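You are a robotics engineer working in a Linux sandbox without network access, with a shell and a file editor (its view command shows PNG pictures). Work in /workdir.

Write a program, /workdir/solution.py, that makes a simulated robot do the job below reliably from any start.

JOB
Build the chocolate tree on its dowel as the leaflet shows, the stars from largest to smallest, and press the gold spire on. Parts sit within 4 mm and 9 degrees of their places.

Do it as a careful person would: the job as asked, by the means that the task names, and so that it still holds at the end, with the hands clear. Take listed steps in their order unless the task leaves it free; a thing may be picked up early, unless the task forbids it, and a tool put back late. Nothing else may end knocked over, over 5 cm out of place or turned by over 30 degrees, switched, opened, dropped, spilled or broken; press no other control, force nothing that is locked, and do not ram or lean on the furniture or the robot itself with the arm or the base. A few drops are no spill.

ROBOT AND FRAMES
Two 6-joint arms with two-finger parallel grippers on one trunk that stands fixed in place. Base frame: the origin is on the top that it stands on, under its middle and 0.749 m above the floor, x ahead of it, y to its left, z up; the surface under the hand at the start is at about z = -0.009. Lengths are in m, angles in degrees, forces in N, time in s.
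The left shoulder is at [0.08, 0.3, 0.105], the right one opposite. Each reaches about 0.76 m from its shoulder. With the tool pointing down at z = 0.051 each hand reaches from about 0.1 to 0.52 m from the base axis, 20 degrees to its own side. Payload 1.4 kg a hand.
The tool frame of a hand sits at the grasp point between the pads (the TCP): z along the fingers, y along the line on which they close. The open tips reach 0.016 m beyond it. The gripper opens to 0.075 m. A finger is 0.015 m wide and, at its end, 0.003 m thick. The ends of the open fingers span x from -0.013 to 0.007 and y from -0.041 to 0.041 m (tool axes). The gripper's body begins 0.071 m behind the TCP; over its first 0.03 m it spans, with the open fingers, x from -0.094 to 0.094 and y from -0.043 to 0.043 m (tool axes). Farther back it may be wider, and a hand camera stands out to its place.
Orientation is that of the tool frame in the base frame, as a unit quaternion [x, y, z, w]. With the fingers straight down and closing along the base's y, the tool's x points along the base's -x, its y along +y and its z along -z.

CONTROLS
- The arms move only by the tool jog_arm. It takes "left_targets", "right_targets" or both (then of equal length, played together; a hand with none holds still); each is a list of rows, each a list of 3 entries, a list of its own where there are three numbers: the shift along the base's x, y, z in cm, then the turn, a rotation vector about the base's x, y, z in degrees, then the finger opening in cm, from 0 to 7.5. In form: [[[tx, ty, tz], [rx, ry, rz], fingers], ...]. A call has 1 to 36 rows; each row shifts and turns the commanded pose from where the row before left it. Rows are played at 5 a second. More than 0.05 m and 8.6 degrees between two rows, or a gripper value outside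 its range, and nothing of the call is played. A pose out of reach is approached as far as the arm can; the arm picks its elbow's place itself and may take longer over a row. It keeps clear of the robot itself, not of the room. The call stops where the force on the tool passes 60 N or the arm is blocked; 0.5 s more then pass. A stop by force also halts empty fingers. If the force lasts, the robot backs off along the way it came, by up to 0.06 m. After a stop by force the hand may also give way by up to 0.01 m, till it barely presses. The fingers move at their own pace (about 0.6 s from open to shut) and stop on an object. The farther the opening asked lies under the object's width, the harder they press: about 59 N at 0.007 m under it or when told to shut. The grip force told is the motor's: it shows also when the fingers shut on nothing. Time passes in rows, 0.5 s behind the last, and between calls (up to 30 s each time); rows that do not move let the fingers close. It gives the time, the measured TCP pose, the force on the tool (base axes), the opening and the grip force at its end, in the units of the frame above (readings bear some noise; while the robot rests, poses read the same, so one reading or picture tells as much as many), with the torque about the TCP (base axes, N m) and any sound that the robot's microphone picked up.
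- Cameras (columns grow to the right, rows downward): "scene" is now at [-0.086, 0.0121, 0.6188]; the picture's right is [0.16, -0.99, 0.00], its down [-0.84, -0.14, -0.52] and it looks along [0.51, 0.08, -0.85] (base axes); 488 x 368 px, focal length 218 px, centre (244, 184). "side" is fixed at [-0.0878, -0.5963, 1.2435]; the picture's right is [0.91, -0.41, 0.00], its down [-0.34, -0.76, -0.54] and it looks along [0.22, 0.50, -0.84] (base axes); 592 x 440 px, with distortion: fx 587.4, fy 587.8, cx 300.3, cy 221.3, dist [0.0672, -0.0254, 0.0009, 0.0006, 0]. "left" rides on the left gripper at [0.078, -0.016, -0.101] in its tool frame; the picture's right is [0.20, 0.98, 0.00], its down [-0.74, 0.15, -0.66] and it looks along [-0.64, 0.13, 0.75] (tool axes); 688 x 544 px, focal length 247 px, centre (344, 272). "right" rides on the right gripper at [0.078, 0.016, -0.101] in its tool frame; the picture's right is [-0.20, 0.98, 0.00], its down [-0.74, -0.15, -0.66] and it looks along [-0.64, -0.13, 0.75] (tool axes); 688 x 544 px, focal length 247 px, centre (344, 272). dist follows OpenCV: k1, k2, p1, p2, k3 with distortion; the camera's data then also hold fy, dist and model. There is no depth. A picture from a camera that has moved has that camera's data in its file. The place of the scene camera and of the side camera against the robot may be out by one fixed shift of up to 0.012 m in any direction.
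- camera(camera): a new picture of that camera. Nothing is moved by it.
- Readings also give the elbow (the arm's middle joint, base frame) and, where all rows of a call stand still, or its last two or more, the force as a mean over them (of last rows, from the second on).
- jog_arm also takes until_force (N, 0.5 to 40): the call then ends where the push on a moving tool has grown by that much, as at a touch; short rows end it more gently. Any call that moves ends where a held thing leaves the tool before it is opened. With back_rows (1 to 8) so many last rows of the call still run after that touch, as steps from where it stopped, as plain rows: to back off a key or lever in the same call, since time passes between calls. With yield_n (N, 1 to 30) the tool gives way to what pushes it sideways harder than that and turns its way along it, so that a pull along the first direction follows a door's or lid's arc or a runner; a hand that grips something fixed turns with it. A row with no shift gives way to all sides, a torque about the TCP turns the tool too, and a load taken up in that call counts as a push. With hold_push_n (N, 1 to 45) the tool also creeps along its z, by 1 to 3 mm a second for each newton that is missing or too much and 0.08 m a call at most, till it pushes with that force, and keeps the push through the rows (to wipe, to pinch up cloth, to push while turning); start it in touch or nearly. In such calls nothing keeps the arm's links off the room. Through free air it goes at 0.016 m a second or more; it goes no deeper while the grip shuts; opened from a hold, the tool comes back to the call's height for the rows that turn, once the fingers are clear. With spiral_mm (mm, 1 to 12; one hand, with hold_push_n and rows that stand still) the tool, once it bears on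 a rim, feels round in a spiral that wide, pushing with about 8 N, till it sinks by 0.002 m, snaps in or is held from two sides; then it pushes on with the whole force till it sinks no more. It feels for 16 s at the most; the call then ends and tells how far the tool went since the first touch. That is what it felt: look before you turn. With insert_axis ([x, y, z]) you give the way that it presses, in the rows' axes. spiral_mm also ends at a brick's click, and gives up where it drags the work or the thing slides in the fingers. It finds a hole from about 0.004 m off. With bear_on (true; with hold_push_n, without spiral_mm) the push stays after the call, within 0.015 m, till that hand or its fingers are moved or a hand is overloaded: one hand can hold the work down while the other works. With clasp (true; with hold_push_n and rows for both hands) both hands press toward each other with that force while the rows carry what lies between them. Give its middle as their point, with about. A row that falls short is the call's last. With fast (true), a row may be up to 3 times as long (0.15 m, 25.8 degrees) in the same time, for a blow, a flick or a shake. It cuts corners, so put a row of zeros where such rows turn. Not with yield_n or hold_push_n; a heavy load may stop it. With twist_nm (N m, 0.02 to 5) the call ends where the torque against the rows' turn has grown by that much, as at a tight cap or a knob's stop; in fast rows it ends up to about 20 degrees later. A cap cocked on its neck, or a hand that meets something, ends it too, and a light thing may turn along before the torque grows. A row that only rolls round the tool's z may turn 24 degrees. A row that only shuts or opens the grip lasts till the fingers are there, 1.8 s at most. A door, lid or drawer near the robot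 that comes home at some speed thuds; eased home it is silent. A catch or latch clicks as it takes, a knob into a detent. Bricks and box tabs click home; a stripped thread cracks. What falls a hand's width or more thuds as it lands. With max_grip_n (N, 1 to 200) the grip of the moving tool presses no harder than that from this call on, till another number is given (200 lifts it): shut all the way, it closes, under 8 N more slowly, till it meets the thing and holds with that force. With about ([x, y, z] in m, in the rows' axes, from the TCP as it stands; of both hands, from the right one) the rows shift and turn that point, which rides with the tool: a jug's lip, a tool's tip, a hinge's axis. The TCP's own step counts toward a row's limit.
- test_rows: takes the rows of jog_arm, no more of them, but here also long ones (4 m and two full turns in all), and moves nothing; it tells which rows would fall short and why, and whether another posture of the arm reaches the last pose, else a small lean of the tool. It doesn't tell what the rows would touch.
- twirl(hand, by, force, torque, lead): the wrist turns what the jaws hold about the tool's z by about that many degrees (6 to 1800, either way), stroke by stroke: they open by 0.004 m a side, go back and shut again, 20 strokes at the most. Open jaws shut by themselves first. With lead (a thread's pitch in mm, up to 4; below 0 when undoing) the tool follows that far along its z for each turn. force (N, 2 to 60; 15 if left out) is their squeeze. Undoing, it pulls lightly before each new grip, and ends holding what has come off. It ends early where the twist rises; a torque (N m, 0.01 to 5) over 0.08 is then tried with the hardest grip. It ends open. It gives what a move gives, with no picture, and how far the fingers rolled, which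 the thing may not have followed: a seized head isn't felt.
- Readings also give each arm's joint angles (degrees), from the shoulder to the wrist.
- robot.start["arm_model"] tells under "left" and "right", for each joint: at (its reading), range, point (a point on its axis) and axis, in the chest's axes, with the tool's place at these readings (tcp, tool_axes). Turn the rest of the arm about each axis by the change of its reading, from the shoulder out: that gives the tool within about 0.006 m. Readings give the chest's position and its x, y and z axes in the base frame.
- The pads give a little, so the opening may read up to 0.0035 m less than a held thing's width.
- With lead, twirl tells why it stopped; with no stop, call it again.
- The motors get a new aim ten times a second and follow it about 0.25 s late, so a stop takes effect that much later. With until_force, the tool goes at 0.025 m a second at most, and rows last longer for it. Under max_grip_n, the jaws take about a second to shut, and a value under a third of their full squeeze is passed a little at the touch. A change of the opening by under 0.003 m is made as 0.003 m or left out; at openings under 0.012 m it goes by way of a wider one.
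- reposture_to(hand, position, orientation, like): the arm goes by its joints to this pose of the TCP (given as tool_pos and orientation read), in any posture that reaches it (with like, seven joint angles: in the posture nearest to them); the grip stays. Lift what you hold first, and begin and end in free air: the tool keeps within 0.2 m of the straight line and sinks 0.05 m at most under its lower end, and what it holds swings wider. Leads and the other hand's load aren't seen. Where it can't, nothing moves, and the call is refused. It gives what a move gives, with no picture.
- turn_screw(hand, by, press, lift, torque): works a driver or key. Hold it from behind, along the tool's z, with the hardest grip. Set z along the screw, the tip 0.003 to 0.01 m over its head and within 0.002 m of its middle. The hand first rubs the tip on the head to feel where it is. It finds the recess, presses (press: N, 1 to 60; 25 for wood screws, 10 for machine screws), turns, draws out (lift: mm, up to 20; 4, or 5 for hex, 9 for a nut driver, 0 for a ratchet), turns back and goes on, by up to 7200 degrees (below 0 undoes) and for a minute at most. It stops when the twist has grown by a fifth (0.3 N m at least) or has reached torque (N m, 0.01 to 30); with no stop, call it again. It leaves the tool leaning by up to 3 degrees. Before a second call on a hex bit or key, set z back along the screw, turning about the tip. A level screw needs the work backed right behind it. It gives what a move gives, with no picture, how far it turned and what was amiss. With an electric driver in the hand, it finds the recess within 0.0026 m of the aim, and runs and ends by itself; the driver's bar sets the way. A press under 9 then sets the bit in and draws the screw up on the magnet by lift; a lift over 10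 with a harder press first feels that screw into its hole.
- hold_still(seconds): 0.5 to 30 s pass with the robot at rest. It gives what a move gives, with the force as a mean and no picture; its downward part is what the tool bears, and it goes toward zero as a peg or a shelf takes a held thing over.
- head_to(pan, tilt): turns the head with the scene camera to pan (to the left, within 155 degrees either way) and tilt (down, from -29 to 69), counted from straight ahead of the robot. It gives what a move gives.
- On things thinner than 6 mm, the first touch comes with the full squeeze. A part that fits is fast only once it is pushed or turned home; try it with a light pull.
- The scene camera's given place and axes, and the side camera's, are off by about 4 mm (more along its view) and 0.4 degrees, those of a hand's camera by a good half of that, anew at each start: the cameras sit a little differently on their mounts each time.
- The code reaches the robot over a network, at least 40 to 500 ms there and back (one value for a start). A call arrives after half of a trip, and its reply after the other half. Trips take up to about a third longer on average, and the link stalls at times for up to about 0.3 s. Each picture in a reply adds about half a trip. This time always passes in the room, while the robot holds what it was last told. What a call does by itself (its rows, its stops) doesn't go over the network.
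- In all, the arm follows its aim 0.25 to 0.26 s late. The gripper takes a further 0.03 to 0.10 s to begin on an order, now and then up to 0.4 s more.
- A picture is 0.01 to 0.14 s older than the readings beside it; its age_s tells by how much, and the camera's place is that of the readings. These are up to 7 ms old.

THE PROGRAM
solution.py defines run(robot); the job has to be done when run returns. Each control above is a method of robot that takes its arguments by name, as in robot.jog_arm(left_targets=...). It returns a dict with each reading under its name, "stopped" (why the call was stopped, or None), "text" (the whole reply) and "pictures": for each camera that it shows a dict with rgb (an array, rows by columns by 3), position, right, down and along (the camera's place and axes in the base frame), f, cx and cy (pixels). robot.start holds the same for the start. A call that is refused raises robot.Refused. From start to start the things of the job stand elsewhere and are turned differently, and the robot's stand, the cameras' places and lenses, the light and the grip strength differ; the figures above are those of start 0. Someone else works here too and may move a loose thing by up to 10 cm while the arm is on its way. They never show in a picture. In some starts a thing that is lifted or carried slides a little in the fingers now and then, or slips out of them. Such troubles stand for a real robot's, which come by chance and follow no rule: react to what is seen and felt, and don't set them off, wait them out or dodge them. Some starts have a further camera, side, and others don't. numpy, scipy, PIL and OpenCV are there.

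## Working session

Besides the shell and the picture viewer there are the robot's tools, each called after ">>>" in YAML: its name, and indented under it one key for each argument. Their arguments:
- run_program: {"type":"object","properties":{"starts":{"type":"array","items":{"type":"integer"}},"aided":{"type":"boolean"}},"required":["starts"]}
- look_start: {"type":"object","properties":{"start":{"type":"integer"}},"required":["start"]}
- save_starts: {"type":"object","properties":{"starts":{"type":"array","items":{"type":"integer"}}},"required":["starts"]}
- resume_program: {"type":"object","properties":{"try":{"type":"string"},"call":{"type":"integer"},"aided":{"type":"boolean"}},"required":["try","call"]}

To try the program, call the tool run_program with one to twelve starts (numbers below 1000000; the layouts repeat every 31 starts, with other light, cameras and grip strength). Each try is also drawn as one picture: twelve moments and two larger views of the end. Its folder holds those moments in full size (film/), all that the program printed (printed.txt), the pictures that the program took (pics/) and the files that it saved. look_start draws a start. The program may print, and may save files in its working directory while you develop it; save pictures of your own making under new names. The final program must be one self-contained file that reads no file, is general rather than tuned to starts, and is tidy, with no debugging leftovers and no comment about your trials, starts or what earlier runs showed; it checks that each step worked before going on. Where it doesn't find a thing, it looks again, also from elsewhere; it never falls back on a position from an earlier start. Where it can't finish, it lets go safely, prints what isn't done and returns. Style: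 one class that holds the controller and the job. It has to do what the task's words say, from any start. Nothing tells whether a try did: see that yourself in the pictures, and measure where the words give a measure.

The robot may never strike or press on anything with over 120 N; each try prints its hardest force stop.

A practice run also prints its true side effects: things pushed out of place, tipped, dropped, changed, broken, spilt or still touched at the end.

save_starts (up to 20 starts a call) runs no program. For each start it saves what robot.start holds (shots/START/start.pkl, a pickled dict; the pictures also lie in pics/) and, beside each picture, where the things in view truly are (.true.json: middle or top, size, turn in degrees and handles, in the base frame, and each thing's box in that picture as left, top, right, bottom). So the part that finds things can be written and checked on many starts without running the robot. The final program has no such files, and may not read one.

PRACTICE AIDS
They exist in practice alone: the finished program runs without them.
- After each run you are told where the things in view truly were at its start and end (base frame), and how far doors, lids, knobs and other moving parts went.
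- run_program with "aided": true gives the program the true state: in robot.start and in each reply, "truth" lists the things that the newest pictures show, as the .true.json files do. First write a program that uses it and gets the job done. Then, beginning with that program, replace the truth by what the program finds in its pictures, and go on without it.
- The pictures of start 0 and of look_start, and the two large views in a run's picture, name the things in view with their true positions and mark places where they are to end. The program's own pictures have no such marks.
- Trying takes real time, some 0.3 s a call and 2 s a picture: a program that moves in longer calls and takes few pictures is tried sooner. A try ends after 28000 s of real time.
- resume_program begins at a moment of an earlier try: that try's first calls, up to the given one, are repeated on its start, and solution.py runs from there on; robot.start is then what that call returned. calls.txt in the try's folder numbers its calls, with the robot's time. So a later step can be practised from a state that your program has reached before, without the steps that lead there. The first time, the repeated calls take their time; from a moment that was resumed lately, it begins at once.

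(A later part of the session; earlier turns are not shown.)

```bash
cd /workdir && wc -l src/*.py && cat src/a_head.py
```

```text
  604 src/a_head.py
  416 src/b_mind.py
  306 src/c_move.py
  150 src/d_plan.py
  358 src/e_job.py
 1834 total
"""Builds the chocolate tree on its dowel and presses the spire on.

One Kalman filter holds the errors of both arms and of the cameras together with the pose of
every thing. It is fed by fitting the outlines of the things to the edges in each picture.
Lengths are in m and angles in radians, unless a name or a comment says otherwise.
"""
from functools import lru_cache
from types import SimpleNamespace as Record

import cv2
import numpy as np
from scipy import ndimage
from scipy.sparse.csgraph import dijkstra
from scipy.spatial import ConvexHull
from scipy.spatial.transform import Rotation

MM = 1e-3
DEG = np.pi / 180
UP = np.array([0.0, 0.0, 1.0])

# The parts, as the leaflet orders them. A star is given by the radii of its tips and notches.
STARS = {"star 1": (66, 28.8), "star 2": (58, 26.8), "star 3": (50, 24.8),
         "star 4": (43, 22.8), "star 5": (36, 20.8), "star 6": (29, 18.8)}
ORDER = ["trunk", "star 1", "ring", "star 2", "ring", "star 3", "ring", "star 4", "ring",
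         "star 5", "ring", "star 6", "spire"]
FOOT_TOP = 24 * MM
DOWEL_TOP = 206 * MM

# The arms: joint ranges, joint stiffness in N m / rad and the TCP as seen from the wrist.
JOINT_LOW = np.array([-148, -88, 2, -88, 2, -118]) * DEG
JOINT_HIGH = np.array([173, 118, 175, 88, 178, 118]) * DEG
STIFFNESS = np.array([370.0, 370.0, 400.0, 17.0, 17.0, 17.0])
UPPER_ARM, FOREARM, WRIST_LINK, ELBOW_BEND = 0.264, 0.25224, 0.0741, 13.76 * DEG
WRIST_TO_TCP = np.array([0.044, 0.0, 0.1663])
MAX_GAP = 75 * MM
FLAT = np.array([6.3, 7.5, -30]) * MM  # a point on the flat back of a shut finger

# How the job is done.
HOVER = 50 * MM       # over the table, before a part is taken or put down
APPROACH = 25 * MM    # over the dowel, before a part is threaded
DETOUR = 3.0          # the cost of putting a part down on the way to take it anew
CREEP = np.array([0.4 * MM, 0.15 * MM, 0.4 * MM, 0.3 * DEG, 0.8 * DEG, 0.3 * DEG])  # of a part in the fingers
GENTLE = 8            # a grip, in N, that hollow chocolate stands
PRESS = 76.0          # the hardest push that is asked of an arm, in N; it gives about 0.7 of it


# ---------------------------------------------------------------- poses

def vec(x, y, z):
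    return np.stack(np.broadcast_arrays(x, y, z), -1).astype(float)


def norm(v):
    return np.linalg.norm(v, axis=-1)


def frame(place=(0, 0, 0), axes=np.eye(3)):
    """Homogeneous poses; like all helpers here it takes one item or a batch."""
    place = np.asarray(place, float)
    pose = np.zeros(np.broadcast_shapes(place.shape[:-1], axes.shape[:-2]) + (4, 4))
    pose[..., :3, :3], pose[..., :3, 3], pose[..., 3, 3] = axes, place, 1
    return pose


def turn(v):
    return Rotation.from_rotvec(np.reshape(v, (-1, 3))).as_matrix().reshape(np.shape(v) + (3,))


def turn_vector(axes):
    return Rotation.from_matrix(axes.reshape(-1, 3, 3)).as_rotvec().reshape(axes.shape[:-1])


def to_pose(step):
    return frame(step[..., :3], turn(step[..., 3:]))


def to_step(pose):
    return np.concatenate([pose[..., :3, 3], turn_vector(pose[..., :3, :3])], -1)


def inverse(pose):
    return np.linalg.inv(pose)


def apply(pose, points):
    return points @ np.swapaxes(pose[..., :3, :3], -1, -2) + pose[..., None, :3, 3]


def moved(pose, by):
    return frame(pose[..., :3, 3] + by, pose[..., :3, :3])


def bearing(heading):
    return vec(np.cos(heading), np.sin(heading), 0)


def heading_of(v):
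    return np.arctan2(v[..., 1], v[..., 0])


def wrap(angle, period=2 * np.pi):
    return (angle + period / 2) % period - period / 2


def attitude(heading, tilt):
    """Tool axes with a level grip line; tilt 0 points down, 90 degrees along the heading."""
    ahead, tilt = bearing(heading), np.asarray(tilt, float)[..., None]
    z = np.sin(tilt) * ahead - np.cos(tilt) * UP
    x = -np.cos(tilt) * ahead - np.sin(tilt) * UP
    return np.stack([x, np.cross(z, x), z], -1)


# ---------------------------------------------------------------- arm kinematics

def arm_base(side):
    return np.array([0.06, 0.3 * side, 0.105])


def arm_chain(side, q):
    """Points on the six joint axes, the axes and the tool pose; side is 1 on the left."""
    out = bearing(-side * q[..., 0])
    across = np.cross(UP, out)

    def link(pitch):
        return np.sin(pitch)[..., None] * out + np.cos(pitch)[..., None] * UP

    pitch = q[..., 1:4].sum(-1)
    swing, roll = side * (q[..., 4:5] - np.pi / 2), -side * q[..., 5:6]
    shoulder = arm_base(side) + 0.02 * out
    elbow = shoulder + UPPER_ARM * link(q[..., 1])
    forearm = elbow + FOREARM * link(q[..., 1] + q[..., 2] - ELBOW_BEND)
    wrist = forearm + WRIST_LINK * link(pitch)
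    z = np.cos(swing) * link(pitch) + np.sin(swing) * across
    hinge = link(pitch + np.pi / 2)
    x = np.cos(roll) * hinge + np.sin(roll) * np.cross(z, hinge)
    axes = np.stack([x, np.cross(z, x), z], -1)
    points = np.stack([shoulder - 0.02 * out, shoulder, elbow, forearm, wrist, wrist], -2)
    spins = np.stack([0 * out - side * UP, across, across, across, side * hinge, -side * z], -2)
    return points, spins, frame(wrist + axes @ WRIST_TO_TCP, axes)


def arm_joints(side, tool):
    """Joint angles for tool poses; a pose too far away gives a straight elbow, out of range."""
    wrist = tool[..., :3, 3] - tool[..., :3, :3] @ WRIST_TO_TCP - arm_base(side)
    heading = heading_of(wrist)
    out, x, z = bearing(heading), tool[..., :3, 0], tool[..., :3, 2]
    pitch = np.arctan2((z * out).sum(-1), z[..., 2]) % (2 * np.pi)
    r = norm(wrist[..., :2]) - 0.02 - WRIST_LINK * np.sin(pitch)
    h = wrist[..., 2] - WRIST_LINK * np.cos(pitch)
    cosine = (r * r + h * h - UPPER_ARM ** 2 - FOREARM ** 2) / (2 * UPPER_ARM * FOREARM)
    bend = np.arccos(np.clip(cosine, -1, 1))
    lift = np.arctan2(r, h) - np.arctan2(FOREARM * np.sin(bend), UPPER_ARM + FOREARM * np.cos(bend))
    swing = np.arcsin(np.clip((z * np.cross(UP, out)).sum(-1), -1, 1))
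    hinge = np.cos(pitch)[..., None] * out - np.sin(pitch)[..., None] * UP
    roll = np.arctan2((x * np.cross(z, hinge)).sum(-1), (x * hinge).sum(-1))
    return np.stack([-side * heading, lift, bend + ELBOW_BEND, pitch - lift - bend - ELBOW_BEND,
                     np.pi / 2 + side * swing, -side * roll], -1)


def joint_room(q):
    """How far joint angles are from the ends of their ranges and from a stretched elbow."""
    return np.minimum(np.minimum(q - JOINT_LOW, JOINT_HIGH - q).min(-1),
                      (q[..., 2] - ELBOW_BEND - 12 * DEG) / 2)


def joint_distance(a, b):
    """About how far the hand moves from one set of joint angles to another."""
    return norm((a - b) * [0.4, 0.4, 0.3, 0.22, 0.16, 0.1])


def press_lead(side, q):
    """How far the joints' aims must lead their angles for a finger's flat to push down with 1 N."""
    points, spins, tool = arm_chain(side, q)
    return (np.cross(apply(tool, FLAT[None]) - points, -UP) * spins).sum(-1) / STIFFNESS


def weight_torques(side, q):
    points, spins, tool = arm_chain(side, q)
    middles = (points[..., 1:5, :] + points[..., 2:, :]) / 2
    hand = apply(tool, np.array([[-0.035, 0.0, -0.085]]))
    masses = np.concatenate([middles[..., :1, :], middles, hand], -2)
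    weights = 9.81 * np.triu(np.tile([0, 1.2, 1.2, 0.4, 0.35, 0.8], (6, 1)))
    levers = weights @ masses - weights.sum(1)[:, None] * points
    return (np.cross(levers, -UP) * spins).sum(-1)


# ---------------------------------------------------------------- shapes

def convex(points):
    points = np.reshape(points, (-1, 3))
    planes = np.unique(ConvexHull(points).equations.round(6), axis=0)
    centre = (points.min(0) + points.max(0)) / 2
    return Record(planes=planes, centre=centre, radius=norm(points - centre).max())


def box(xs, ys, zs):
    return convex(np.array([(x, y, z) for x in xs for y in ys for z in zs]) * MM)


def solid(edges, pieces, flanks=None, shine=0.0):
    """A shape; shine is the share of its outline that reflections are expected to spoil."""
    edges = np.vstack(edges)
    return Record(edges=edges, pieces=pieces, flanks=flanks, shine=shine,
                  radius=norm(edges[:, :2]).max(), height=edges[:, 2].max())


def edge_line(a, b, face, other, spacing, sharp=True):
    """Samples of a straight edge: place, run, the normals of its two faces, and sharpness."""
    count = max(1, round(norm(b - a) / spacing))
    places = a + np.outer((np.arange(count) + 0.5) / count, b - a)
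    return np.c_[places, np.tile(np.r_[(b - a) / count, face, other, sharp], (count, 1))]


def lathe(profile, cuts, shine=0.0, spacing=0.7 * MM):
    """A turned shape from (radius, height) corners in mm; cuts part it into convex pieces."""
    profile = np.array(profile, float) * MM
    runs = np.diff(profile, axis=0)
    normals = runs[:, ::-1] * [1, -1] / norm(runs)[:, None]
    edges = []
    for (r, z), a, b in zip(profile[1:], normals, normals[1:]):
        count = int(np.clip(2 * np.pi * r / spacing, 8, 240))
        out = bearing(np.arange(count) * 2 * np.pi / count)
        edges.append(np.c_[r * out + z * UP, np.cross(UP, out) * 2 * np.pi * r / count,
                           a[0] * out + a[1] * UP, b[0] * out + b[1] * UP,
                           np.full(count, a @ b < 0.6)])
    flanks = [edge_line(vec(a[0], 0, a[1]), vec(b[0], 0, b[1]), vec(n[0], 0, n[1]), UP, spacing)
              for a, b, n in zip(profile, profile[1:], normals) if n[0] > 0.1]
    around = bearing(np.arange(16) * np.pi / 8)
    pieces = [convex([r * around + z * UP for r, z in profile[a:b + 1]]) for a, b in cuts]
    return solid(edges, pieces, np.vstack(flanks), shine)


def bead(radius, height):
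    return lathe([(4.5, 1), (4.5, 0), (radius, 0), (radius, height), (4.5, height), (4.5, height - 1)],
                 [(2, 3)])


def star(tip, notch):
    point = np.array([[tip, -2.3, 0], [tip, 2.3, 0], [notch * 0.866, notch * 0.5, 0]]) * MM
    corners = np.vstack([point @ turn(UP * k * np.pi / 3).T for k in range(6)])
    nexts = np.roll(corners, -1, 0)
    faces = np.cross(nexts - corners, UP) / norm(nexts - corners)[:, None]
    top = 12 * MM * UP
    edges = [bead(14, 12).edges]
    edges[0] = edges[0][norm(edges[0][:, :2]) < 5 * MM]
    for lift, flat in ((0 * top, -UP), (top, UP)):
        edges += [edge_line(a + lift, b + lift, n, flat, MM) for a, b, n in zip(corners, nexts, faces)]
    edges += [edge_line(a, a + top, n, m, MM, False)
              for a, n, m in zip(corners, faces, np.roll(faces, 1, 0))]
    bars = [corners[(np.array([-1, 0, 1, 2, 8, 9, 10, 11]) + 3 * k) % 18] for k in range(3)]
    return solid(edges, [convex([bar, bar + top]) for bar in bars])


def leaflet(lean=27 * DEG):
    """A leaning A3 card with its boldest print; it looks along -y from the middle of its lower edge."""
    rise, face = vec(0, np.sin(lean), np.cos(lean)), vec(0, -np.cos(lean), np.sin(lean))
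    strokes = [[(-210, 297), (210, 297), (210, 0), (-210, 0), (-210, 297)],
               [(-20, 14), (2, 80), (24, 14), (-20, 14)], [(-190, 184), (200, 184)], [(-190, 97), (60, 97)],
               (136, 46) + 34 * bearing(np.linspace(0, 2 * np.pi, 17))[:, :2]]
    strokes = [np.array([vec(u, 0, 0) + h * rise for u, h in stroke]) * MM for stroke in strokes]
    edges = [edge_line(a, b, face, face, 4 * MM) for line in strokes for a, b in zip(line, line[1:])]
    body = convex(np.r_[strokes[0], vec([-0.21, 0.21], 0.195, 0)])
    return solid(edges, [body])


@lru_cache(64)
def gripper(gap_mm):
    """The fingers' outline as the hand camera sees it, the hand's solids, and balls that fill it."""
    rim = np.array([(6.3, 19.3, -40.7), (6.2, 7.6, -12.5), (6.3, 2.7, 14.8), (5.8, 0.1, 14.2),
                    (-4.4, 0, 14.4), (-17.3, 0.1, 0.3), (-53.3, 2.6, -39.2)])
    sections = [(14.8, -4.5, 2.7), (-12.5, -29, 7.6), (-41, -55, 19.5), (-71, -90, 26)]
    finger = ([(x, 1.2, 13, 2.5) for x in (-3, 4)] + [(x, 2, 6, 3) for x in (-9, -3, 3.5)]
              + [(x, 3, -3, 4.5) for x in (-16, -7, 2)] + [(x, 4, -14, 6.5) for x in (-24, -12, 0)]
              + [(x, 6, -27, 9) for x in (-34, -18, -2)] + [(x, 9, -42, 12) for x in (-46, -25, -4)]
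              + [(x, 11, -58, 14) for x in (-60, -32, -6)])
    balls = [(x, y, -86, 19) for x in (-78, -44, -10) for y in (-32, 0, 32)]
    balls += [(-44, 0, -115, 34), (-44, 0, -145, 36), (5, 0, -115, 22), (45, 0, -115, 22)]
    balls += [(x, y, z, 13) for x, z in ((83, -106), (91, -115)) for y in (-26, -9, 9, 26)]
    pieces = [box((-94, 8), (-50, 50), (-105, -66)), box((-76, -12), (-32, 32), (-200, -100))]
    edges, facing = [], vec(0.6, 0, -0.8)
    for side in (1, -1):
        def place(points):
            return (np.array(points, float) + [0, gap_mm / 2, 0]) * [1, side, 1] * MM

        edges += [edge_line(a, b, facing, facing, MM) for a, b in zip(place(rim), place(rim)[1:])]
        rings = [place([(x, y, z) for x in (back, 6.3) for y in (0, thick)]) for z, back, thick in sections]
        pieces += [convex(pair) for pair in zip(rings, rings[1:])]
        balls += [(x, side * (y + gap_mm / 2), z, r) for x, y, z, r in finger]
    return Record(edges=edges, pieces=pieces, balls=np.array(balls) * MM)


SHAPES = {name: star(*radii) for name, radii in STARS.items()}
SHAPES["trunk"] = bead(18.8, 26)
SHAPES["ring"] = bead(14, 14)
SHAPES["leaflet"] = leaflet()
SHAPES["foot"] = lathe([(1, 0), (75, 0), (75, 21), (72, 24), (4, 24), (4, 203), (2.5, 206), (0.1, 206)],
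                       [(1, 3), (4, 6)])
SHAPES["spire"] = lathe([(5.2, 1), (5.2, 0), (11.9, 0), (11.9, 18.8), (9, 21), (9, 24), (11, 26.4), (12.3, 29.2),
                         (13, 32.2), (12.8, 35.3), (12, 38.3), (10.5, 41), (8.4, 43.2), (5.8, 44.9), (1.4, 68),
                         (0.1, 68)], [(2, 4), (5, 13), (13, 14)], shine=0.15)


def shape_edges(shape, eye):
    """The edges of a shape that face an eye: places, runs, and the outward side of silhouettes."""
    place, run, a, b = (shape.edges[:, i:i + 3] for i in (0, 3, 6, 9))
    front_a, front_b = (((eye - place) * n).sum(1) > 0 for n in (a, b))
    rim = front_a != front_b
    keep = rim | (front_a & (shape.edges[:, 12] > 0))
    found = [np.c_[place, run, (a + b) * rim[:, None]][keep]]
    if shape.flanks is not None:
        r, z, dr, dz, nr, nz = shape.flanks[:, [0, 2, 3, 5, 6, 8]].T[..., None]
        cosine = ((r - nz / nr * (eye[2] - z)) / max(norm(eye[:2]), MM))[:, 0]
        for side in (1, -1):
            out = bearing(heading_of(eye) + side * np.arccos(np.clip(cosine, -1, 1)))
            found.append(np.c_[r * out + z * UP, dr * out + dz * UP, nr * out + nz * UP][abs(cosine) < 1])
    found = np.vstack(found)
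    return found[:, :3], found[:, 3:6], found[:, 6:]


def passes_within(points, eye, centres, radii):
    """For each point and ball, whether the ray from the point to the eye meets the ball."""
    rays, centres = points - eye, centres - eye
    along, length = rays @ centres.T, (rays * rays).sum(1)[:, None]
    t = np.clip(along / length, 0, 1)
    return (centres * centres).sum(1) - 2 * t * along + t * t * length < radii ** 2


def screened(pieces, points, eye, grow):
    """Whether convex pieces, grown by a margin, stand between points and the eye."""
    near = passes_within(points, eye, np.array([p.centre for p in pieces]),
                         np.array([p.radius + 2 * grow for p in pieces]))
    hit = np.zeros(len(points), bool)
    for k in np.flatnonzero(near.any(0)):
        normals, offsets = pieces[k].planes[:, :3], pieces[k].planes[:, 3] - grow
        a, b = points[near[:, k]] @ normals.T + offsets, normals @ eye + offsets
        t = a / (a - b + 1e-12)
        enter = np.where(a > 0, np.where(b > 0, 2, t), 0).max(1)
        hit[near[:, k]] |= enter < np.where(b > 0, t, 1).min(1)
    return hit


# ---------------------------------------------------------------- pictures

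def picture_pose(picture):
    axes = np.c_[picture["right"], picture["down"], picture["along"]]
    return frame(picture["position"], Rotation.from_matrix(axes).as_matrix())


def pixels(view, points):
    return points[..., :2] / np.maximum(points[..., 2:], MM) * view.focal + view.centre


def in_picture(view, uv, border=3):
    return ((uv > border) & (uv < view.size - 1 - border)).all(-1)


def sample(image, uv):
    uv = np.asarray(uv, np.float32)
    return cv2.remap(image, uv[..., 0], uv[..., 1], cv2.INTER_LINEAR)


def edge_field(image, full):
    """The doubled direction of the colour gradient, of unit length from a contrast of full on."""
    gx, gy = cv2.Sobel(image, -1, 1, 0, scale=0.125), cv2.Sobel(image, -1, 0, 1, scale=0.125)
    xx, xy, yy = (gx * gx).sum(2), (gx * gy).sum(2), (gy * gy).sum(2)
    power = xx + yy + 1e-6
    return np.dstack([xx - yy, 2 * xy]) * (np.minimum(np.sqrt(power) / full, 1) / power)[..., None]


def agreement(field, uv, normals):
    """From -1 to 1: how well the picture's edges at uv run across the normals."""
    doubled = np.c_[normals[:, 0] ** 2 - normals[:, 1] ** 2, 2 * normals[:, 0] * normals[:, 1]]
    return (sample(field, uv) * doubled).sum(-1)


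def nearest_edges(view, uv, normals, reach):
    """Along each normal, the way to the best edge, its contrast, and +1 if it gets brighter."""
    ts = np.arange(-reach - 1, reach + 1.01, 0.5)
    line = uv[:, None] + normals[:, None] * ts[:, None]
    beside = (normals[:, ::-1] * [1, -1])[:, None]
    colours = sum(sample(view.image, line + k * beside) for k in (-0.8, 0, 0.8)) / 3
    change = colours[:, 2:] - colours[:, :-2]
    slope, ts = norm(change), ts[1:-1]
    peak = (slope[:, 1:-1] >= slope[:, 2:]) & (slope[:, 1:-1] > slope[:, :-2])
    merit = peak * np.sqrt(slope[:, 1:-1]) * np.exp(-0.8 * (ts[1:-1] / reach) ** 2)
    i, j = np.arange(len(uv)), merit.argmax(1) + 1
    a, b, c = slope[i, j - 1], slope[i, j], slope[i, j + 1]
    way = ts[j] + 0.25 * np.clip((a - c) / np.minimum(a - 2 * b + c, -1e-6), -2, 2)
    return way, b * (merit.max(1) > 0), np.tanh(change[i, j].sum(-1) / 60)


def trace(view, shape, pose, hidden=None, spacing=2.5):
    """The visible outline of a shape posed in the camera's frame, a sample every few pixels."""
    eye = inverse(pose)[:3, 3]
    place, run, outward = shape_edges(shape, eye)
    seen = apply(pose, place)
    uv = pixels(view, seen)
    along = pixels(view, apply(pose, place + run)) - uv
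    length = norm(along) * (in_picture(view, uv) & (seen[:, 2] > 0.02))
    spacing = max(spacing, length.sum() * spacing / 1000)
    keep = np.flatnonzero(np.diff(np.floor(np.cumsum(length) / spacing), prepend=0) > 0)
    if shape.pieces:
        keep = keep[~screened(shape.pieces, place[keep], eye, -0.25 * MM)]
    total = len(keep)
    if hidden and total:
        keep = keep[~hidden(seen[keep])]
    place, seen = place[keep], seen[keep]
    normals = along[keep, ::-1] * [1, -1] / length[keep, None]
    pull = np.c_[normals, -(normals * seen[:, :2]).sum(1) / seen[:, 2]] * view.focal / seen[:, 2:]
    pull = pull @ pose[:3, :3]
    outward = np.sign((pull * outward[keep]).sum(1))
    weight = np.where(outward == 0, 0.4, np.where(place[:, 2] < 1e-6, 0.6, 1.0))
    return Record(place=place, uv=uv[keep], normals=normals, outward=outward, weight=weight,
                  slopes=np.c_[pull, np.cross(place, pull)], shown=len(keep) / max(total, 1))


def sweep(view, outline, pose, spread, rng, most=8000):
    """The step from a pose, within its spread, that lays an outline best on the picture's edges."""
    values, vectors = np.linalg.eigh(spread)
    root = vectors * np.sqrt(np.maximum(values, 0))
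    _, sizes, ways = np.linalg.svd(outline.slopes @ root / len(outline.uv) ** 0.5, full_matrices=False)
    ways, sizes = ways[sizes > 0.5] @ root.T, sizes[sizes > 0.5]
    if not len(sizes):
        return np.zeros(6)
    some = slice(None, None, len(outline.uv) // 70 + 1)
    weight = outline.weight[some] / outline.weight[some].sum()
    count = int(min(most, np.prod(1 + 4 * sizes)))
    tries = rng.uniform(-3.3, 3.3, (count, len(sizes)))
    tries[0] = 0
    for field, scatter in ((view.wide_field, 2.0), (view.field, 0.8), (view.field, None)):
        uv = pixels(view, apply(pose @ to_pose(tries @ ways), outline.place[some]))
        score = agreement(field, uv, outline.normals[some]) @ weight - 0.006 * (tries ** 2).sum(1)
        best = tries[np.argsort(-score)[:max(4, count // 100)]]
        if scatter:
            near = np.repeat(best, 15, 0)
            tries = np.vstack([best, near + rng.normal(size=near.shape) * np.minimum(scatter / sizes, 0.7)])
    return best[0] @ ways


def fit_outline(view, shape, pose, spread, step, hidden=None):
    """Refines a step from a pose on the edges; gives what they tell of it, and how well they fit."""
    for reach in (3.5, 2.5, 2.0, 1.5):
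        outline = trace(view, shape, pose @ to_pose(step), hidden)
        if len(outline.uv) < 8:
            return None
        way, contrast, brighter = nearest_edges(view, outline.uv, outline.normals, reach)
        found = outline.uv + outline.normals * way[:, None]
        clean = np.clip(agreement(view.fine_field, found[None], outline.normals)[0] / 0.7, 0, 1)
        # Light blooms into the dark. What is left of such errors is shared by all the edges.
        way = way + 0.22 * brighter + 0.1 * outline.outward
        shared = np.c_[0.12 * outline.normals, 0.15 * outline.outward, 0.2 * brighter]
        slopes, target, miss = np.c_[outline.slopes, shared], way + outline.slopes @ step, way
        for scale in (0.8 * reach, 0.5 * reach, 0.4 * reach):
            weight = outline.weight * clean * np.minimum(contrast / 10, 1) / (1 + (miss / scale) ** 2) ** 2
            weighted = slopes.T * weight / 0.5 ** 2
            both, pulls = weighted @ slopes, weighted @ target
            loose = np.linalg.inv(both[6:, 6:] + np.eye(4))
            info = both[:6, :6] - both[:6, 6:] @ loose @ both[6:, :6]
            pull = pulls[:6] - both[:6, 6:] @ loose @ pulls[6:]
            lever = np.linalg.solve(np.eye(6) + info @ spread, pull)
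            step = spread @ lever
            miss = target - slopes @ np.r_[step, loose @ (pulls[6:] - both[6:, :6] @ step)]
    quality = np.average(clean * (contrast > 0) * np.exp(-(miss / 0.9) ** 4), weights=outline.weight ** 1.5)
    return Record(step=step, info=info, pull=pull, surprise=lever @ step, quality=quality + shape.shine,
                  outline=outline, miss=miss, weight=weight)


def rank_poses(view, shape, poses, eye):
    """How well a shape, seen as from an eye in its frame, lies on a picture's edges at many poses."""
    place, run, _ = shape_edges(shape, eye)
    length = np.cumsum(norm(run) * ~screened(shape.pieces, place, eye, -0.25 * MM))
    some = np.searchsorted(length, (np.arange(100) + 0.5) / 100 * length[-1])
    scores = []
    for batch in np.array_split(poses, len(poses) // 4000 + 1):
        uv = pixels(view, apply(batch, place[some]))
        u, v = np.moveaxis(pixels(view, apply(batch, place[some] + run[some])) - uv, -1, 0)
        doubled = np.stack([v * v - u * u, -2 * u * v], -1) / (u * u + v * v + 1e-9)[..., None]
        scores.append((sample(view.wide_field, uv) * doubled).sum(-1).mean(-1))
    return np.concatenate(scores)


def tint_map(view, uv, valid):
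    """For a grid on the table: how much lighter, redder and yellower each cell is than the top."""
    logs = np.log(sample(view.image, uv) + 8)
    sparse, known = logs[::8, ::8], valid[::8, ::8]
    sparse = np.where(known[..., None], sparse, np.median(sparse[known], 0))
    plain = cv2.resize(ndimage.median_filter(sparse, (15, 15, 1)), valid.shape[::-1])
    r, g, b = np.moveaxis(logs - plain, -1, 0)
    return np.dstack([(r + g + b) / 3, r - g, g - b])


def blobs(tint, valid):
    """The middles (row, column) and inner radii, in cells, of patches that aren't bare table."""
    light, red, yellow = np.moveaxis(cv2.GaussianBlur(tint, (0, 0), 1.0), -1, 0)
    warm = red + yellow
    found = []
    for mask in (yellow - red > 0.3, (light < -0.3) | (warm > 0.2), (warm > 0.07) & (light > -0.2),
                 (light > 0.13) & (warm > 0.02)):
        mask = cv2.morphologyEx((mask & valid).astype(np.uint8), cv2.MORPH_CLOSE, np.ones((3, 3)))
        mask = ndimage.binary_fill_holes(mask).astype(np.uint8)
        depth = cv2.GaussianBlur(cv2.distanceTransform(mask, cv2.DIST_L2, 5), (0, 0), 1.0)
        peaks = np.argwhere((depth > 2.8) & (depth >= ndimage.maximum_filter(depth, 9)) & valid)
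        for cell in sorted(map(tuple, peaks), key=lambda c: -depth[c]):
            if all(np.hypot(*np.subtract(cell, c)) > max(4, r) for c, r in found):
                found.append((cell, depth[cell]))
    return found


# ---------------------------------------------------------------- grips

def lying(name, place, yaw):
    """The pose of a thing on the table, by the place under its middle."""
    if name != "spire":
        return frame(place, turn(np.multiply.outer(yaw, UP)))
    axes = turn(np.multiply.outer(yaw, UP)) @ turn(vec(0, 88 * DEG, 0))
    return frame(place + 13 * MM * UP - 34 * MM * axes[..., 2], axes)


def middle(name, pose):
    return apply(pose, UP[None] * SHAPES[name].height / 2)[..., 0, :]


def yaw_of(name, pose):
    return heading_of(pose[..., :3, 2 if name == "spire" else 0])


def grip_width(name):
    """A star is held by two neighbouring tips, so that the hand stays clear of the dowel."""
    if name in STARS:
        return (STARS[name][0] + 4) * MM
    return 23.8 * MM if name == "spire" else 2 * SHAPES[name].radius


def open_width(name):
    return min(grip_width(name) + 12 * MM, MAX_GAP)


def grip_headings(name, pose):
    if name in STARS:
        return yaw_of(name, pose) + np.arange(30, 360, 60) * DEG
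    if name == "spire":
        return yaw_of(name, pose) + np.add.outer([0, 180], np.arange(-45, 46, 11.25)).ravel() * DEG
    return np.arange(0, 360, 15) * DEG


def grip_pose(name, pose, floor, heading, tilt):
    """The tool pose that takes a thing with the fingertips just above the floor it lies on."""
    centre, lead = pose[:3, 3], (10 * np.sin(tilt) - np.cos(tilt)) * MM
    if name in STARS:
        lead = lead + (0.866 * STARS[name][0] - 0.7) * MM
        heading = heading + wrap(yaw_of(name, pose) + 30 * DEG - heading, 60 * DEG)
    elif name == "spire":
        centre = centre + 10 * MM * pose[:3, 2]
        if pose[2, 2] < 0.5:
            skew = wrap(yaw_of(name, pose) - heading, np.pi)
            heading = heading + skew * (abs(skew) < 8 * DEG)
    height = floor + (7 * abs(np.sin(tilt)) + 16 * np.cos(tilt) + (0.3 if name in STARS else 1.5)) * MM
    place = centre * [1, 1, 0] - np.expand_dims(lead, -1) * bearing(heading) + np.multiply.outer(height, UP)
    return frame(place, attitude(heading, tilt))


def upright_tilt(held):
    """The tilt of the tool at which a held part stands upright."""
    return np.arctan2(-held[0, 2], -held[2, 2])


def upright_pose(held, place, heading, yaw=None):
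    """The tool pose that stands a held part upright on a place, a star at a yaw if one is given."""
    axes = attitude(heading, upright_tilt(held))
    axes = turn(np.cross(axes @ held[:3, 2], UP)) @ axes
    if yaw is not None:
        axes = turn(np.multiply.outer(wrap(yaw - heading_of(axes @ held[:3, 0]), 60 * DEG), UP)) @ axes
    return frame(place - axes @ held[:3, 3], axes)


def resting_pose(name, held, spot, heading):
    """The tool pose that lays a held part on a spot of the table."""
    if name != "spire":
        return upright_pose(held, spot, heading)
    x, _, z = held[:3, 2]
    axes = attitude(heading, np.arctan(-z / x) - np.sign(x) * 2 * DEG)
    return frame(spot + 13 * MM * UP - axes @ middle(name, held), axes)


def headroom(held):
    """How much dowel may stand above a held part's underside before it meets the gripper's body."""
    (x, _, z), (sine, _, cosine) = held[:3, 3], -held[:3, 2]
    way = (z + 66 * MM) / max(cosine, 0.01)
    passes = (x - way * sine + 94 * MM) * cosine < -6 * MM
    return DOWEL_TOP if passes or cosine < 0.1 else way - 4 * MM * abs(sine) / cosine


def pressing_pose(place, heading):
    """The tool pose that has the flat of a finger level on a place."""
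    axes = attitude(heading, 90 * DEG)
    return frame(place - axes @ FLAT, axes)


def eased(count):
    return (1 - np.cos(np.arange(1, count + 1) * np.pi / count)) / 2


def looseness(shift, yaw, lift=0.2 * MM, tilt=0.2 * DEG):
    return np.array([shift, shift, lift, tilt, tilt, yaw])
```

```bash
cd /workdir && cat src/e_job.py
```

```text
    # ------------------------------------------------------------ the steps of the job

    def confirm(self, arm, thing):
        """Looks at a thing from where the arm is; raises if it isn't there."""
        if id(thing) not in self.look(arm).fits:
            if thing.holder is self.table:
                thing.misses += 1
                self.inspect(arm, thing, 2)
            raise RuntimeError(f"the {thing.name} isn't where it was")

    def confirm_tree(self, planned, *viewers):
        """Looks at the tree and gives the views; raises if it isn't seen on the place that was planned with."""
        views = [self.look(arm) for arm in viewers if arm]
        if not any(id(thing) in view.fits for view in views for thing in [self.foot] + self.stack):
            self.foot.misses += 1
        if self.foot.misses or norm(self.dowel(0) - planned) > 15 * MM:
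            raise RuntimeError("the tree isn't where it was")
        return views

    def grasp(self, arm, part):
        """Shuts the fingers on a part; tells whether they found it as wide as it is."""
        self.fingers(arm, 0, max_grip_n=GENTLE)
        for _ in range(4):
            gap = arm.gap
            self.fingers(arm, 0)
            if gap - arm.gap < 0.5 * MM:
                break
        if not -8 * MM < arm.gap - grip_width(part.name) < (9 if part.name == "spire" else 3) * MM:
            self.fingers(arm, open_width(part.name))
            return False
        # A star juts out and needs a firm grip, which is built up for as long as it doesn't give.
        for force in (17, 27, 40) * (part.name in STARS):
            gap = arm.gap
            self.fingers(arm, 0, max_grip_n=force)
            if gap - arm.gap > 1.1 * MM:
                self.fingers(arm, 0, max_grip_n=force / 1.6)
                break
        return True

    def take_over(self, arm, part, held):
        """Notes a part as held; the fingers have centred it, and may have turned it if it lay askew."""
        skew = abs(held[1, 2])
        held[1, 3] = 0
        arm.load, arm.held_gap = part, arm.gap
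        self.assign(part, arm, held, [MM, 0.5 * MM, MM, DEG + skew / 3, 1.5 * DEG, DEG + skew / 2])

    def take(self, part, way):
        """Brings the fingers down round a part and shuts them."""
        arm, name = way.arm, part.name

        def goal(lift):
            return grip_pose(name, self.pose(part), self.floor(part) + lift, way.heading, way.tilt)

        arm.opening = open_width(name) + 20 * MM * way.skew
        self.travel(arm, goal(way.hover))
        planned = goal(0)
        self.confirm(arm, part)
        room = self.clearance(arm, self.solve(arm, goal(0))[None], arm.opening, None, [part], False)[0]
        if norm(goal(0)[:3, 3] - planned[:3, 3]) > 15 * MM or room < 0:
            raise RuntimeError(f"things have moved round the {name}")
        above = (25 * MM if name == "spire" else part.shape.height) + 3 * MM
        self.glide(arm, goal(above))
        self.settle(arm, goal(above), MM)
        self.confirm(arm, part)
        self.settle(arm, goal(above))
        self.glide(arm, goal(MM), 8 * MM)
        self.settle(arm, goal(0), 0.8 * MM, tries=3)
        held = inverse(self.tool(arm)) @ self.pose(part)
        if not self.grasp(arm, part):
            self.glide(arm, goal(way.hover))
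            self.loosen(part, self.leeway(part) / 2)
            raise RuntimeError(f"the grip on the {name} went wrong")
        self.take_over(arm, part, held)

    def pick(self, part, way):
        self.take(part, way)
        self.glide(way.arm, moved(self.tool(way.arm), way.hover * UP))
        self.look(way.arm)

    def well_held(self, part):
        """Whether a part in the fingers is still seen, and much as it was taken."""
        slide = self.state[part.error.at]
        return part.misses < 2 and norm(slide[:3]) < 15 * MM and norm(slide[3:]) < 14 * DEG

    def put_down(self, arm, spots=()):
        """Lays the held part on the table, on one of some spots or else on the best that is free."""
        part, known = arm.load, {}
        options = []
        for spot in list(spots) + list(self.free_spots(part)[:60]):
            options.append((*self.relay(arm, part, self.held_pose(part), spot, known), spot))
            cost, heading, spot = min(options, key=lambda option: option[0])
            if cost < (20 if len(options) > 8 or len(options) == len(spots) else 0):
                break
        if cost == np.inf:
            raise RuntimeError(f"no spot is free for the {part.name}")

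        def goal(lift):
            return resting_pose(part.name, self.held_pose(part), spot + (self.level() + lift) * UP, heading)

        self.travel(arm, goal(HOVER))
        self.loosen(part, CREEP)
        self.look(arm)
        if self.clearance(arm, self.solve(arm, goal(0))[None], open_width(part.name), part, (), False)[0] < 2 * MM:
            raise RuntimeError(f"the spot for the {part.name} isn't free")
        self.glide(arm, goal(5 * MM))
        self.settle(arm, goal(0.3 * MM), MM, tries=3)
        pose, arm.load = self.pose(part), None
        self.assign(part, self.table, lying(part.name, middle(part.name, pose) * [1, 1, 0], yaw_of(part.name, pose)),
                    looseness(2 * MM, 3 * DEG * (part.name not in ("ring", "trunk"))))
        self.fingers(arm, open_width(part.name))
        self.glide(arm, moved(self.tool(arm), HOVER * UP))
        self.confirm(arm, part)

    def offset(self, part):
        """Where a held part's hole is, from the dowel's tip."""
        return self.pose(part)[:3, 3] - self.dowel(DOWEL_TOP)

    def thread(self, arm):
        """Sets the held part on the dowel, lowers it and lets it go."""
        part = arm.load
        _, first, last = self.threading(arm, part, self.held_pose(part))
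        entry = 4 * MM if part.name == "spire" else 7 * MM

        def goal(height):
            held = self.held_pose(part)
            tool = upright_pose(held, self.dowel(height), last, self.due_yaw(part.name))
            twist = np.interp(height, [self.lowest(part, held), DOWEL_TOP - entry], [0, first - last])
            return tool @ held @ frame(axes=turn(twist * UP)) @ inverse(held)

        def go(height, tolerance=0.5 * MM, tries=5):
            self.glide(arm, goal(height), 10 * MM, self.held_pose(part)[:3, 3])
            self.settle(arm, goal(height), tolerance, self.held_pose(part)[:3, 3], tries)

        planned, self.snapped = self.dowel(0), False
        self.travel(arm, goal(DOWEL_TOP + APPROACH))
        self.loosen(part, self.leeway(part))
        self.confirm_tree(planned, arm)
        if not self.well_held(part):
            raise RuntimeError(f"the {part.name} has slid in the fingers")
        mate = self.watch(arm)
        for _ in range(4):
            for _ in range(3):
                go(DOWEL_TOP + 4 * MM)
                self.loosen(part, CREEP)
                self.confirm_tree(planned, mate, arm)
                if norm(self.offset(part)[:2]) < 1.2 * MM:
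                    break
            self.settle(arm, goal(DOWEL_TOP + 4 * MM), 0.5 * MM, self.held_pose(part)[:3, 3])
            self.glide(arm, goal(DOWEL_TOP - entry), 4 * MM)
            if self.entered(part, arm, mate):
                break
            self.loosen(part, self.leeway(part) / 2)
        else:
            go(DOWEL_TOP + APPROACH, 3 * MM)
            part.misses += 2
            raise RuntimeError(f"the {part.name} didn't go onto the dowel")
        lowest = max(self.seat() + 1.5 * MM, self.lowest(part, self.held_pose(part)))
        now = DOWEL_TOP + self.offset(part)[2]
        for height in np.linspace(now, lowest, int(max(now - lowest, 0) / (30 * MM)) + 2)[1:]:
            go(height, 1.2 * MM, 2)
            if DOWEL_TOP + self.offset(part)[2] > height + 5 * MM:
                break
        self.leave_on_dowel(arm)

    def entered(self, part, *viewers):
        """Whether a held part is seen to have the dowel's tip in its hole; the spire's hole is a tight one."""
        self.loosen(part, 2 * CREEP)
        self.loosen(self.foot, looseness(0.7 * MM, 0, 0, 0))
        seen = [id(part) in self.look(arm).fits for arm in viewers if arm]
        *aside, height = self.offset(part)
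        return any(seen) and norm(aside) < 3 * MM and height < (-0.7 if part.name == "spire" else -3.5) * MM

    def seat_on_dowel(self, part, yaw, doubt):
        """Notes a part as lying on the others on the dowel."""
        loose = part.name == "spire"
        axes = turn((yaw - heading_of(self.pose(self.foot)[:3, 0])) * UP)
        self.assign(part, self.foot, frame((self.seat() + 2 * MM * loose) * UP, axes),
                    looseness(0.3 * MM, doubt, (0.3 + loose) * MM, (0.3 + loose) * DEG))
        self.stack.append(part)

    def leave_on_dowel(self, arm):
        part, arm.load = arm.load, None
        self.seat_on_dowel(part, heading_of(self.pose(part)[:3, 0]), 3 * DEG)
        self.fingers(arm, open_width(part.name))
        self.loosen(self.foot, looseness(1.5 * MM, DEG, 0, 0))
        self.withdraw(arm)
        if id(part) not in self.look(arm).fits:
            self.forget(self.stack.pop())

    def seek(self, part):
        """Looks for a part that was last seen at the dowel: on the tree, and else on the table."""
        for arm in sorted(self.arms.values(), key=lambda a: norm(self.tool(a)[:3, 3] - self.dowel(self.seat()))):
            if arm.opening == 0:
                self.fingers(arm, open_width(part.name))
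                self.withdraw(arm)
            self.seat_on_dowel(part, self.due_yaw(part.name) or 0, 10 * DEG)
            if self.inspect(arm, part):
                self.stray = None
                return
            self.forget(self.stack.pop())
            self.park(arm)
        if not self.search(lambda: part.holder, 5):
            raise RuntimeError(f"the {part.name} is seen neither on the tree nor on the table")

    def askew(self, part):
        due = self.due_yaw(part.name)
        return due is not None and abs(wrap(yaw_of(part.name, self.pose(part)) - due, 60 * DEG)) > 5 * DEG

    def true_up(self, star):
        """Takes the topmost star by two tips again and turns it to its yaw."""
        self.park_both()
        ways = self.grips(star, self.pose(star), 0.6 * HOVER)
        if not ways:
            raise RuntimeError(f"the {star.name} can't be reached on the tree")
        way = min(ways, key=lambda w: w.cost + ((w.tilt - 40 * DEG) / (20 * DEG)) ** 2 + self.rng.uniform(0, 0.3))
        self.take(star, way)
        held = self.held_pose(self.stack.pop())
        tool = upright_pose(held, self.dowel(self.seat() + 1.5 * MM), way.heading, self.due_yaw(star.name))
        try:
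            self.glide(way.arm, tool, 4 * MM, held[:3, 3])
            self.settle(way.arm, tool, 1.2 * MM, held[:3, 3], 2)
        finally:
            if way.arm.load:
                self.leave_on_dowel(way.arm)

    def withdraw(self, arm):
        """Takes open fingers away from the tree."""
        self.glide(arm, moved(self.tool(arm), 3 * MM * UP))
        tool = self.tool(arm)
        back = np.cross(UP, tool[:3, 1])
        ways = [way * back + rise * UP for way, rise in ((0.06, 0.05), (0.06, 0.02), (0.04, 0.02), (0.02, 0.05))]
        for shift in ways:
            q = self.solve(arm, moved(tool, shift))
            if joint_room(q) > 2 * DEG and self.clearance(arm, q[None], arm.opening, None, [self.foot])[0] > 3 * MM:
                return self.glide(arm, moved(tool, shift))

    def press(self):
        """Lays the flat of a finger on the spire's tip and bears down, ever harder, until it snaps on."""
        spire = self.stack[-1]
        self.park_both()

        def tip():
            return apply(self.pose(spire), spire.shape.height * UP[None])[0]

        def goal(lift):
            return pressing_pose(tip() + lift * UP, heading)

        planned, (arm, heading) = self.dowel(0), self.pressing(tip())
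        self.fingers(arm, 0, max_grip_n=40)
        self.travel(arm, goal(APPROACH))
        self.confirm_tree(planned, arm)
        self.glide(arm, goal(6 * MM), 8 * MM)
        self.settle(arm, goal(6 * MM), MM, FLAT)
        self.look(arm)
        self.settle(arm, goal(6 * MM), MM, FLAT)
        self.glide(arm, goal(0), 3 * MM)
        rest, lead = arm.aim, press_lead(arm.side, arm.q)
        try:
            for force in np.arange(4, PRESS + 1, 4):
                self.drive(arm, [rest + force * lead] * 2)
                if self.snapped or self.reply[arm.name + "_contact_force"][2] > 52:
                    break
        finally:
            self.drive(arm, arm.aim + np.outer(eased(10), rest - 5 * lead - arm.aim))
            self.glide(arm, goal(APPROACH))
        self.loosen(spire, looseness(0, 0, 2 * MM, DEG))
        self.loosen(self.foot, looseness(1.5 * MM, DEG, 0, 0))
        self.look(arm)

    def next_part(self, name):
        """The part of a kind that lies nearest to the tree, if one is known."""
        loose = [t for t in self.parts if t.name == name and t.holder is self.table]
        return min(loose, key=lambda t: norm(self.pose(t)[:3, 3] - self.dowel(0)), default=None)

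    def add(self, name):
        """One try at getting a part nearer to its place on the tree."""
        arm = next((arm for arm in self.arms.values() if arm.load), None)
        spots = []
        if arm is None:
            part = self.search(lambda: self.next_part(name))
            if part is None:
                raise RuntimeError(f"the {name} can't be found")
            self.park_both()
            way = self.plan(part)
            arm, spots = way.arm, way.spots
            self.pick(part, way)
        part = arm.load
        if spots or not self.well_held(part) or self.threading(arm, part, self.held_pose(part))[0] == np.inf:
            self.put_down(arm, spots)
        else:
            self.thread(arm)

    def get_bearings(self):
        """Finds the foot, calibrates both arms on it, and finds the parts."""
        self.overview(self.leaflet)
        self.overview(self.foot)
        self.territory.append(self.dowel(0))
        self.park_both()
        for arm in self.arms.values():
            for _ in range(10):
                if len(arm.views) < 6:
                    self.survey(self.survey_options(arm))
            self.park(arm)
        self.search(lambda: len(self.known()) == len(self.things), 8)

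    def attempt(self, step, *arguments):
        """Does a step; tells whether it went without trouble."""
        try:
            step(*arguments)
            return True
        except (RuntimeError, self.robot.Refused) as trouble:
            print(f"Trouble: {trouble}.")
            return False

    def advance(self, tries):
        """One more try at the next step of the job."""
        if self.foot.misses:
            self.park_both()
            self.overview(self.foot)
        if self.stray and self.stray.holder is None:
            return self.seek(self.stray)
        self.stray = None
        if self.stack and tries < 4 and self.askew(self.stack[-1]) and not any(a.load for a in self.arms.values()):
            self.true_up(self.stack[-1])
        elif len(self.stack) < len(ORDER):
            self.add(ORDER[len(self.stack)])
        else:
            self.press()

    def done(self):
        return len(self.stack) == len(ORDER) and self.snapped

    def finish(self):
        """Lays down what is still held, clears the hands and tells what is left to do."""
        for arm in self.arms.values():
            for _ in range(3):
                if arm.load is not None:
                    self.attempt(self.put_down, arm)
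            if len(arm.views):
                self.attempt(self.park, arm)
        if len(self.stack) < len(ORDER):
            print("Not done: these parts aren't on the tree:", ", ".join(ORDER[len(self.stack):]))
        elif not self.snapped:
            print("Not done: the spire is on the dowel, but hasn't snapped home.")

    def run(self):
        if any(self.attempt(self.get_bearings) for _ in range(3)):
            tries = height = 0
            while not self.done() and tries < 12:
                self.attempt(self.advance, tries)
                tries = 0 if len(self.stack) > height else tries + 1
                height = max(height, len(self.stack))
        self.finish()


def run(robot):
    ChocolateTree(robot).run()
```

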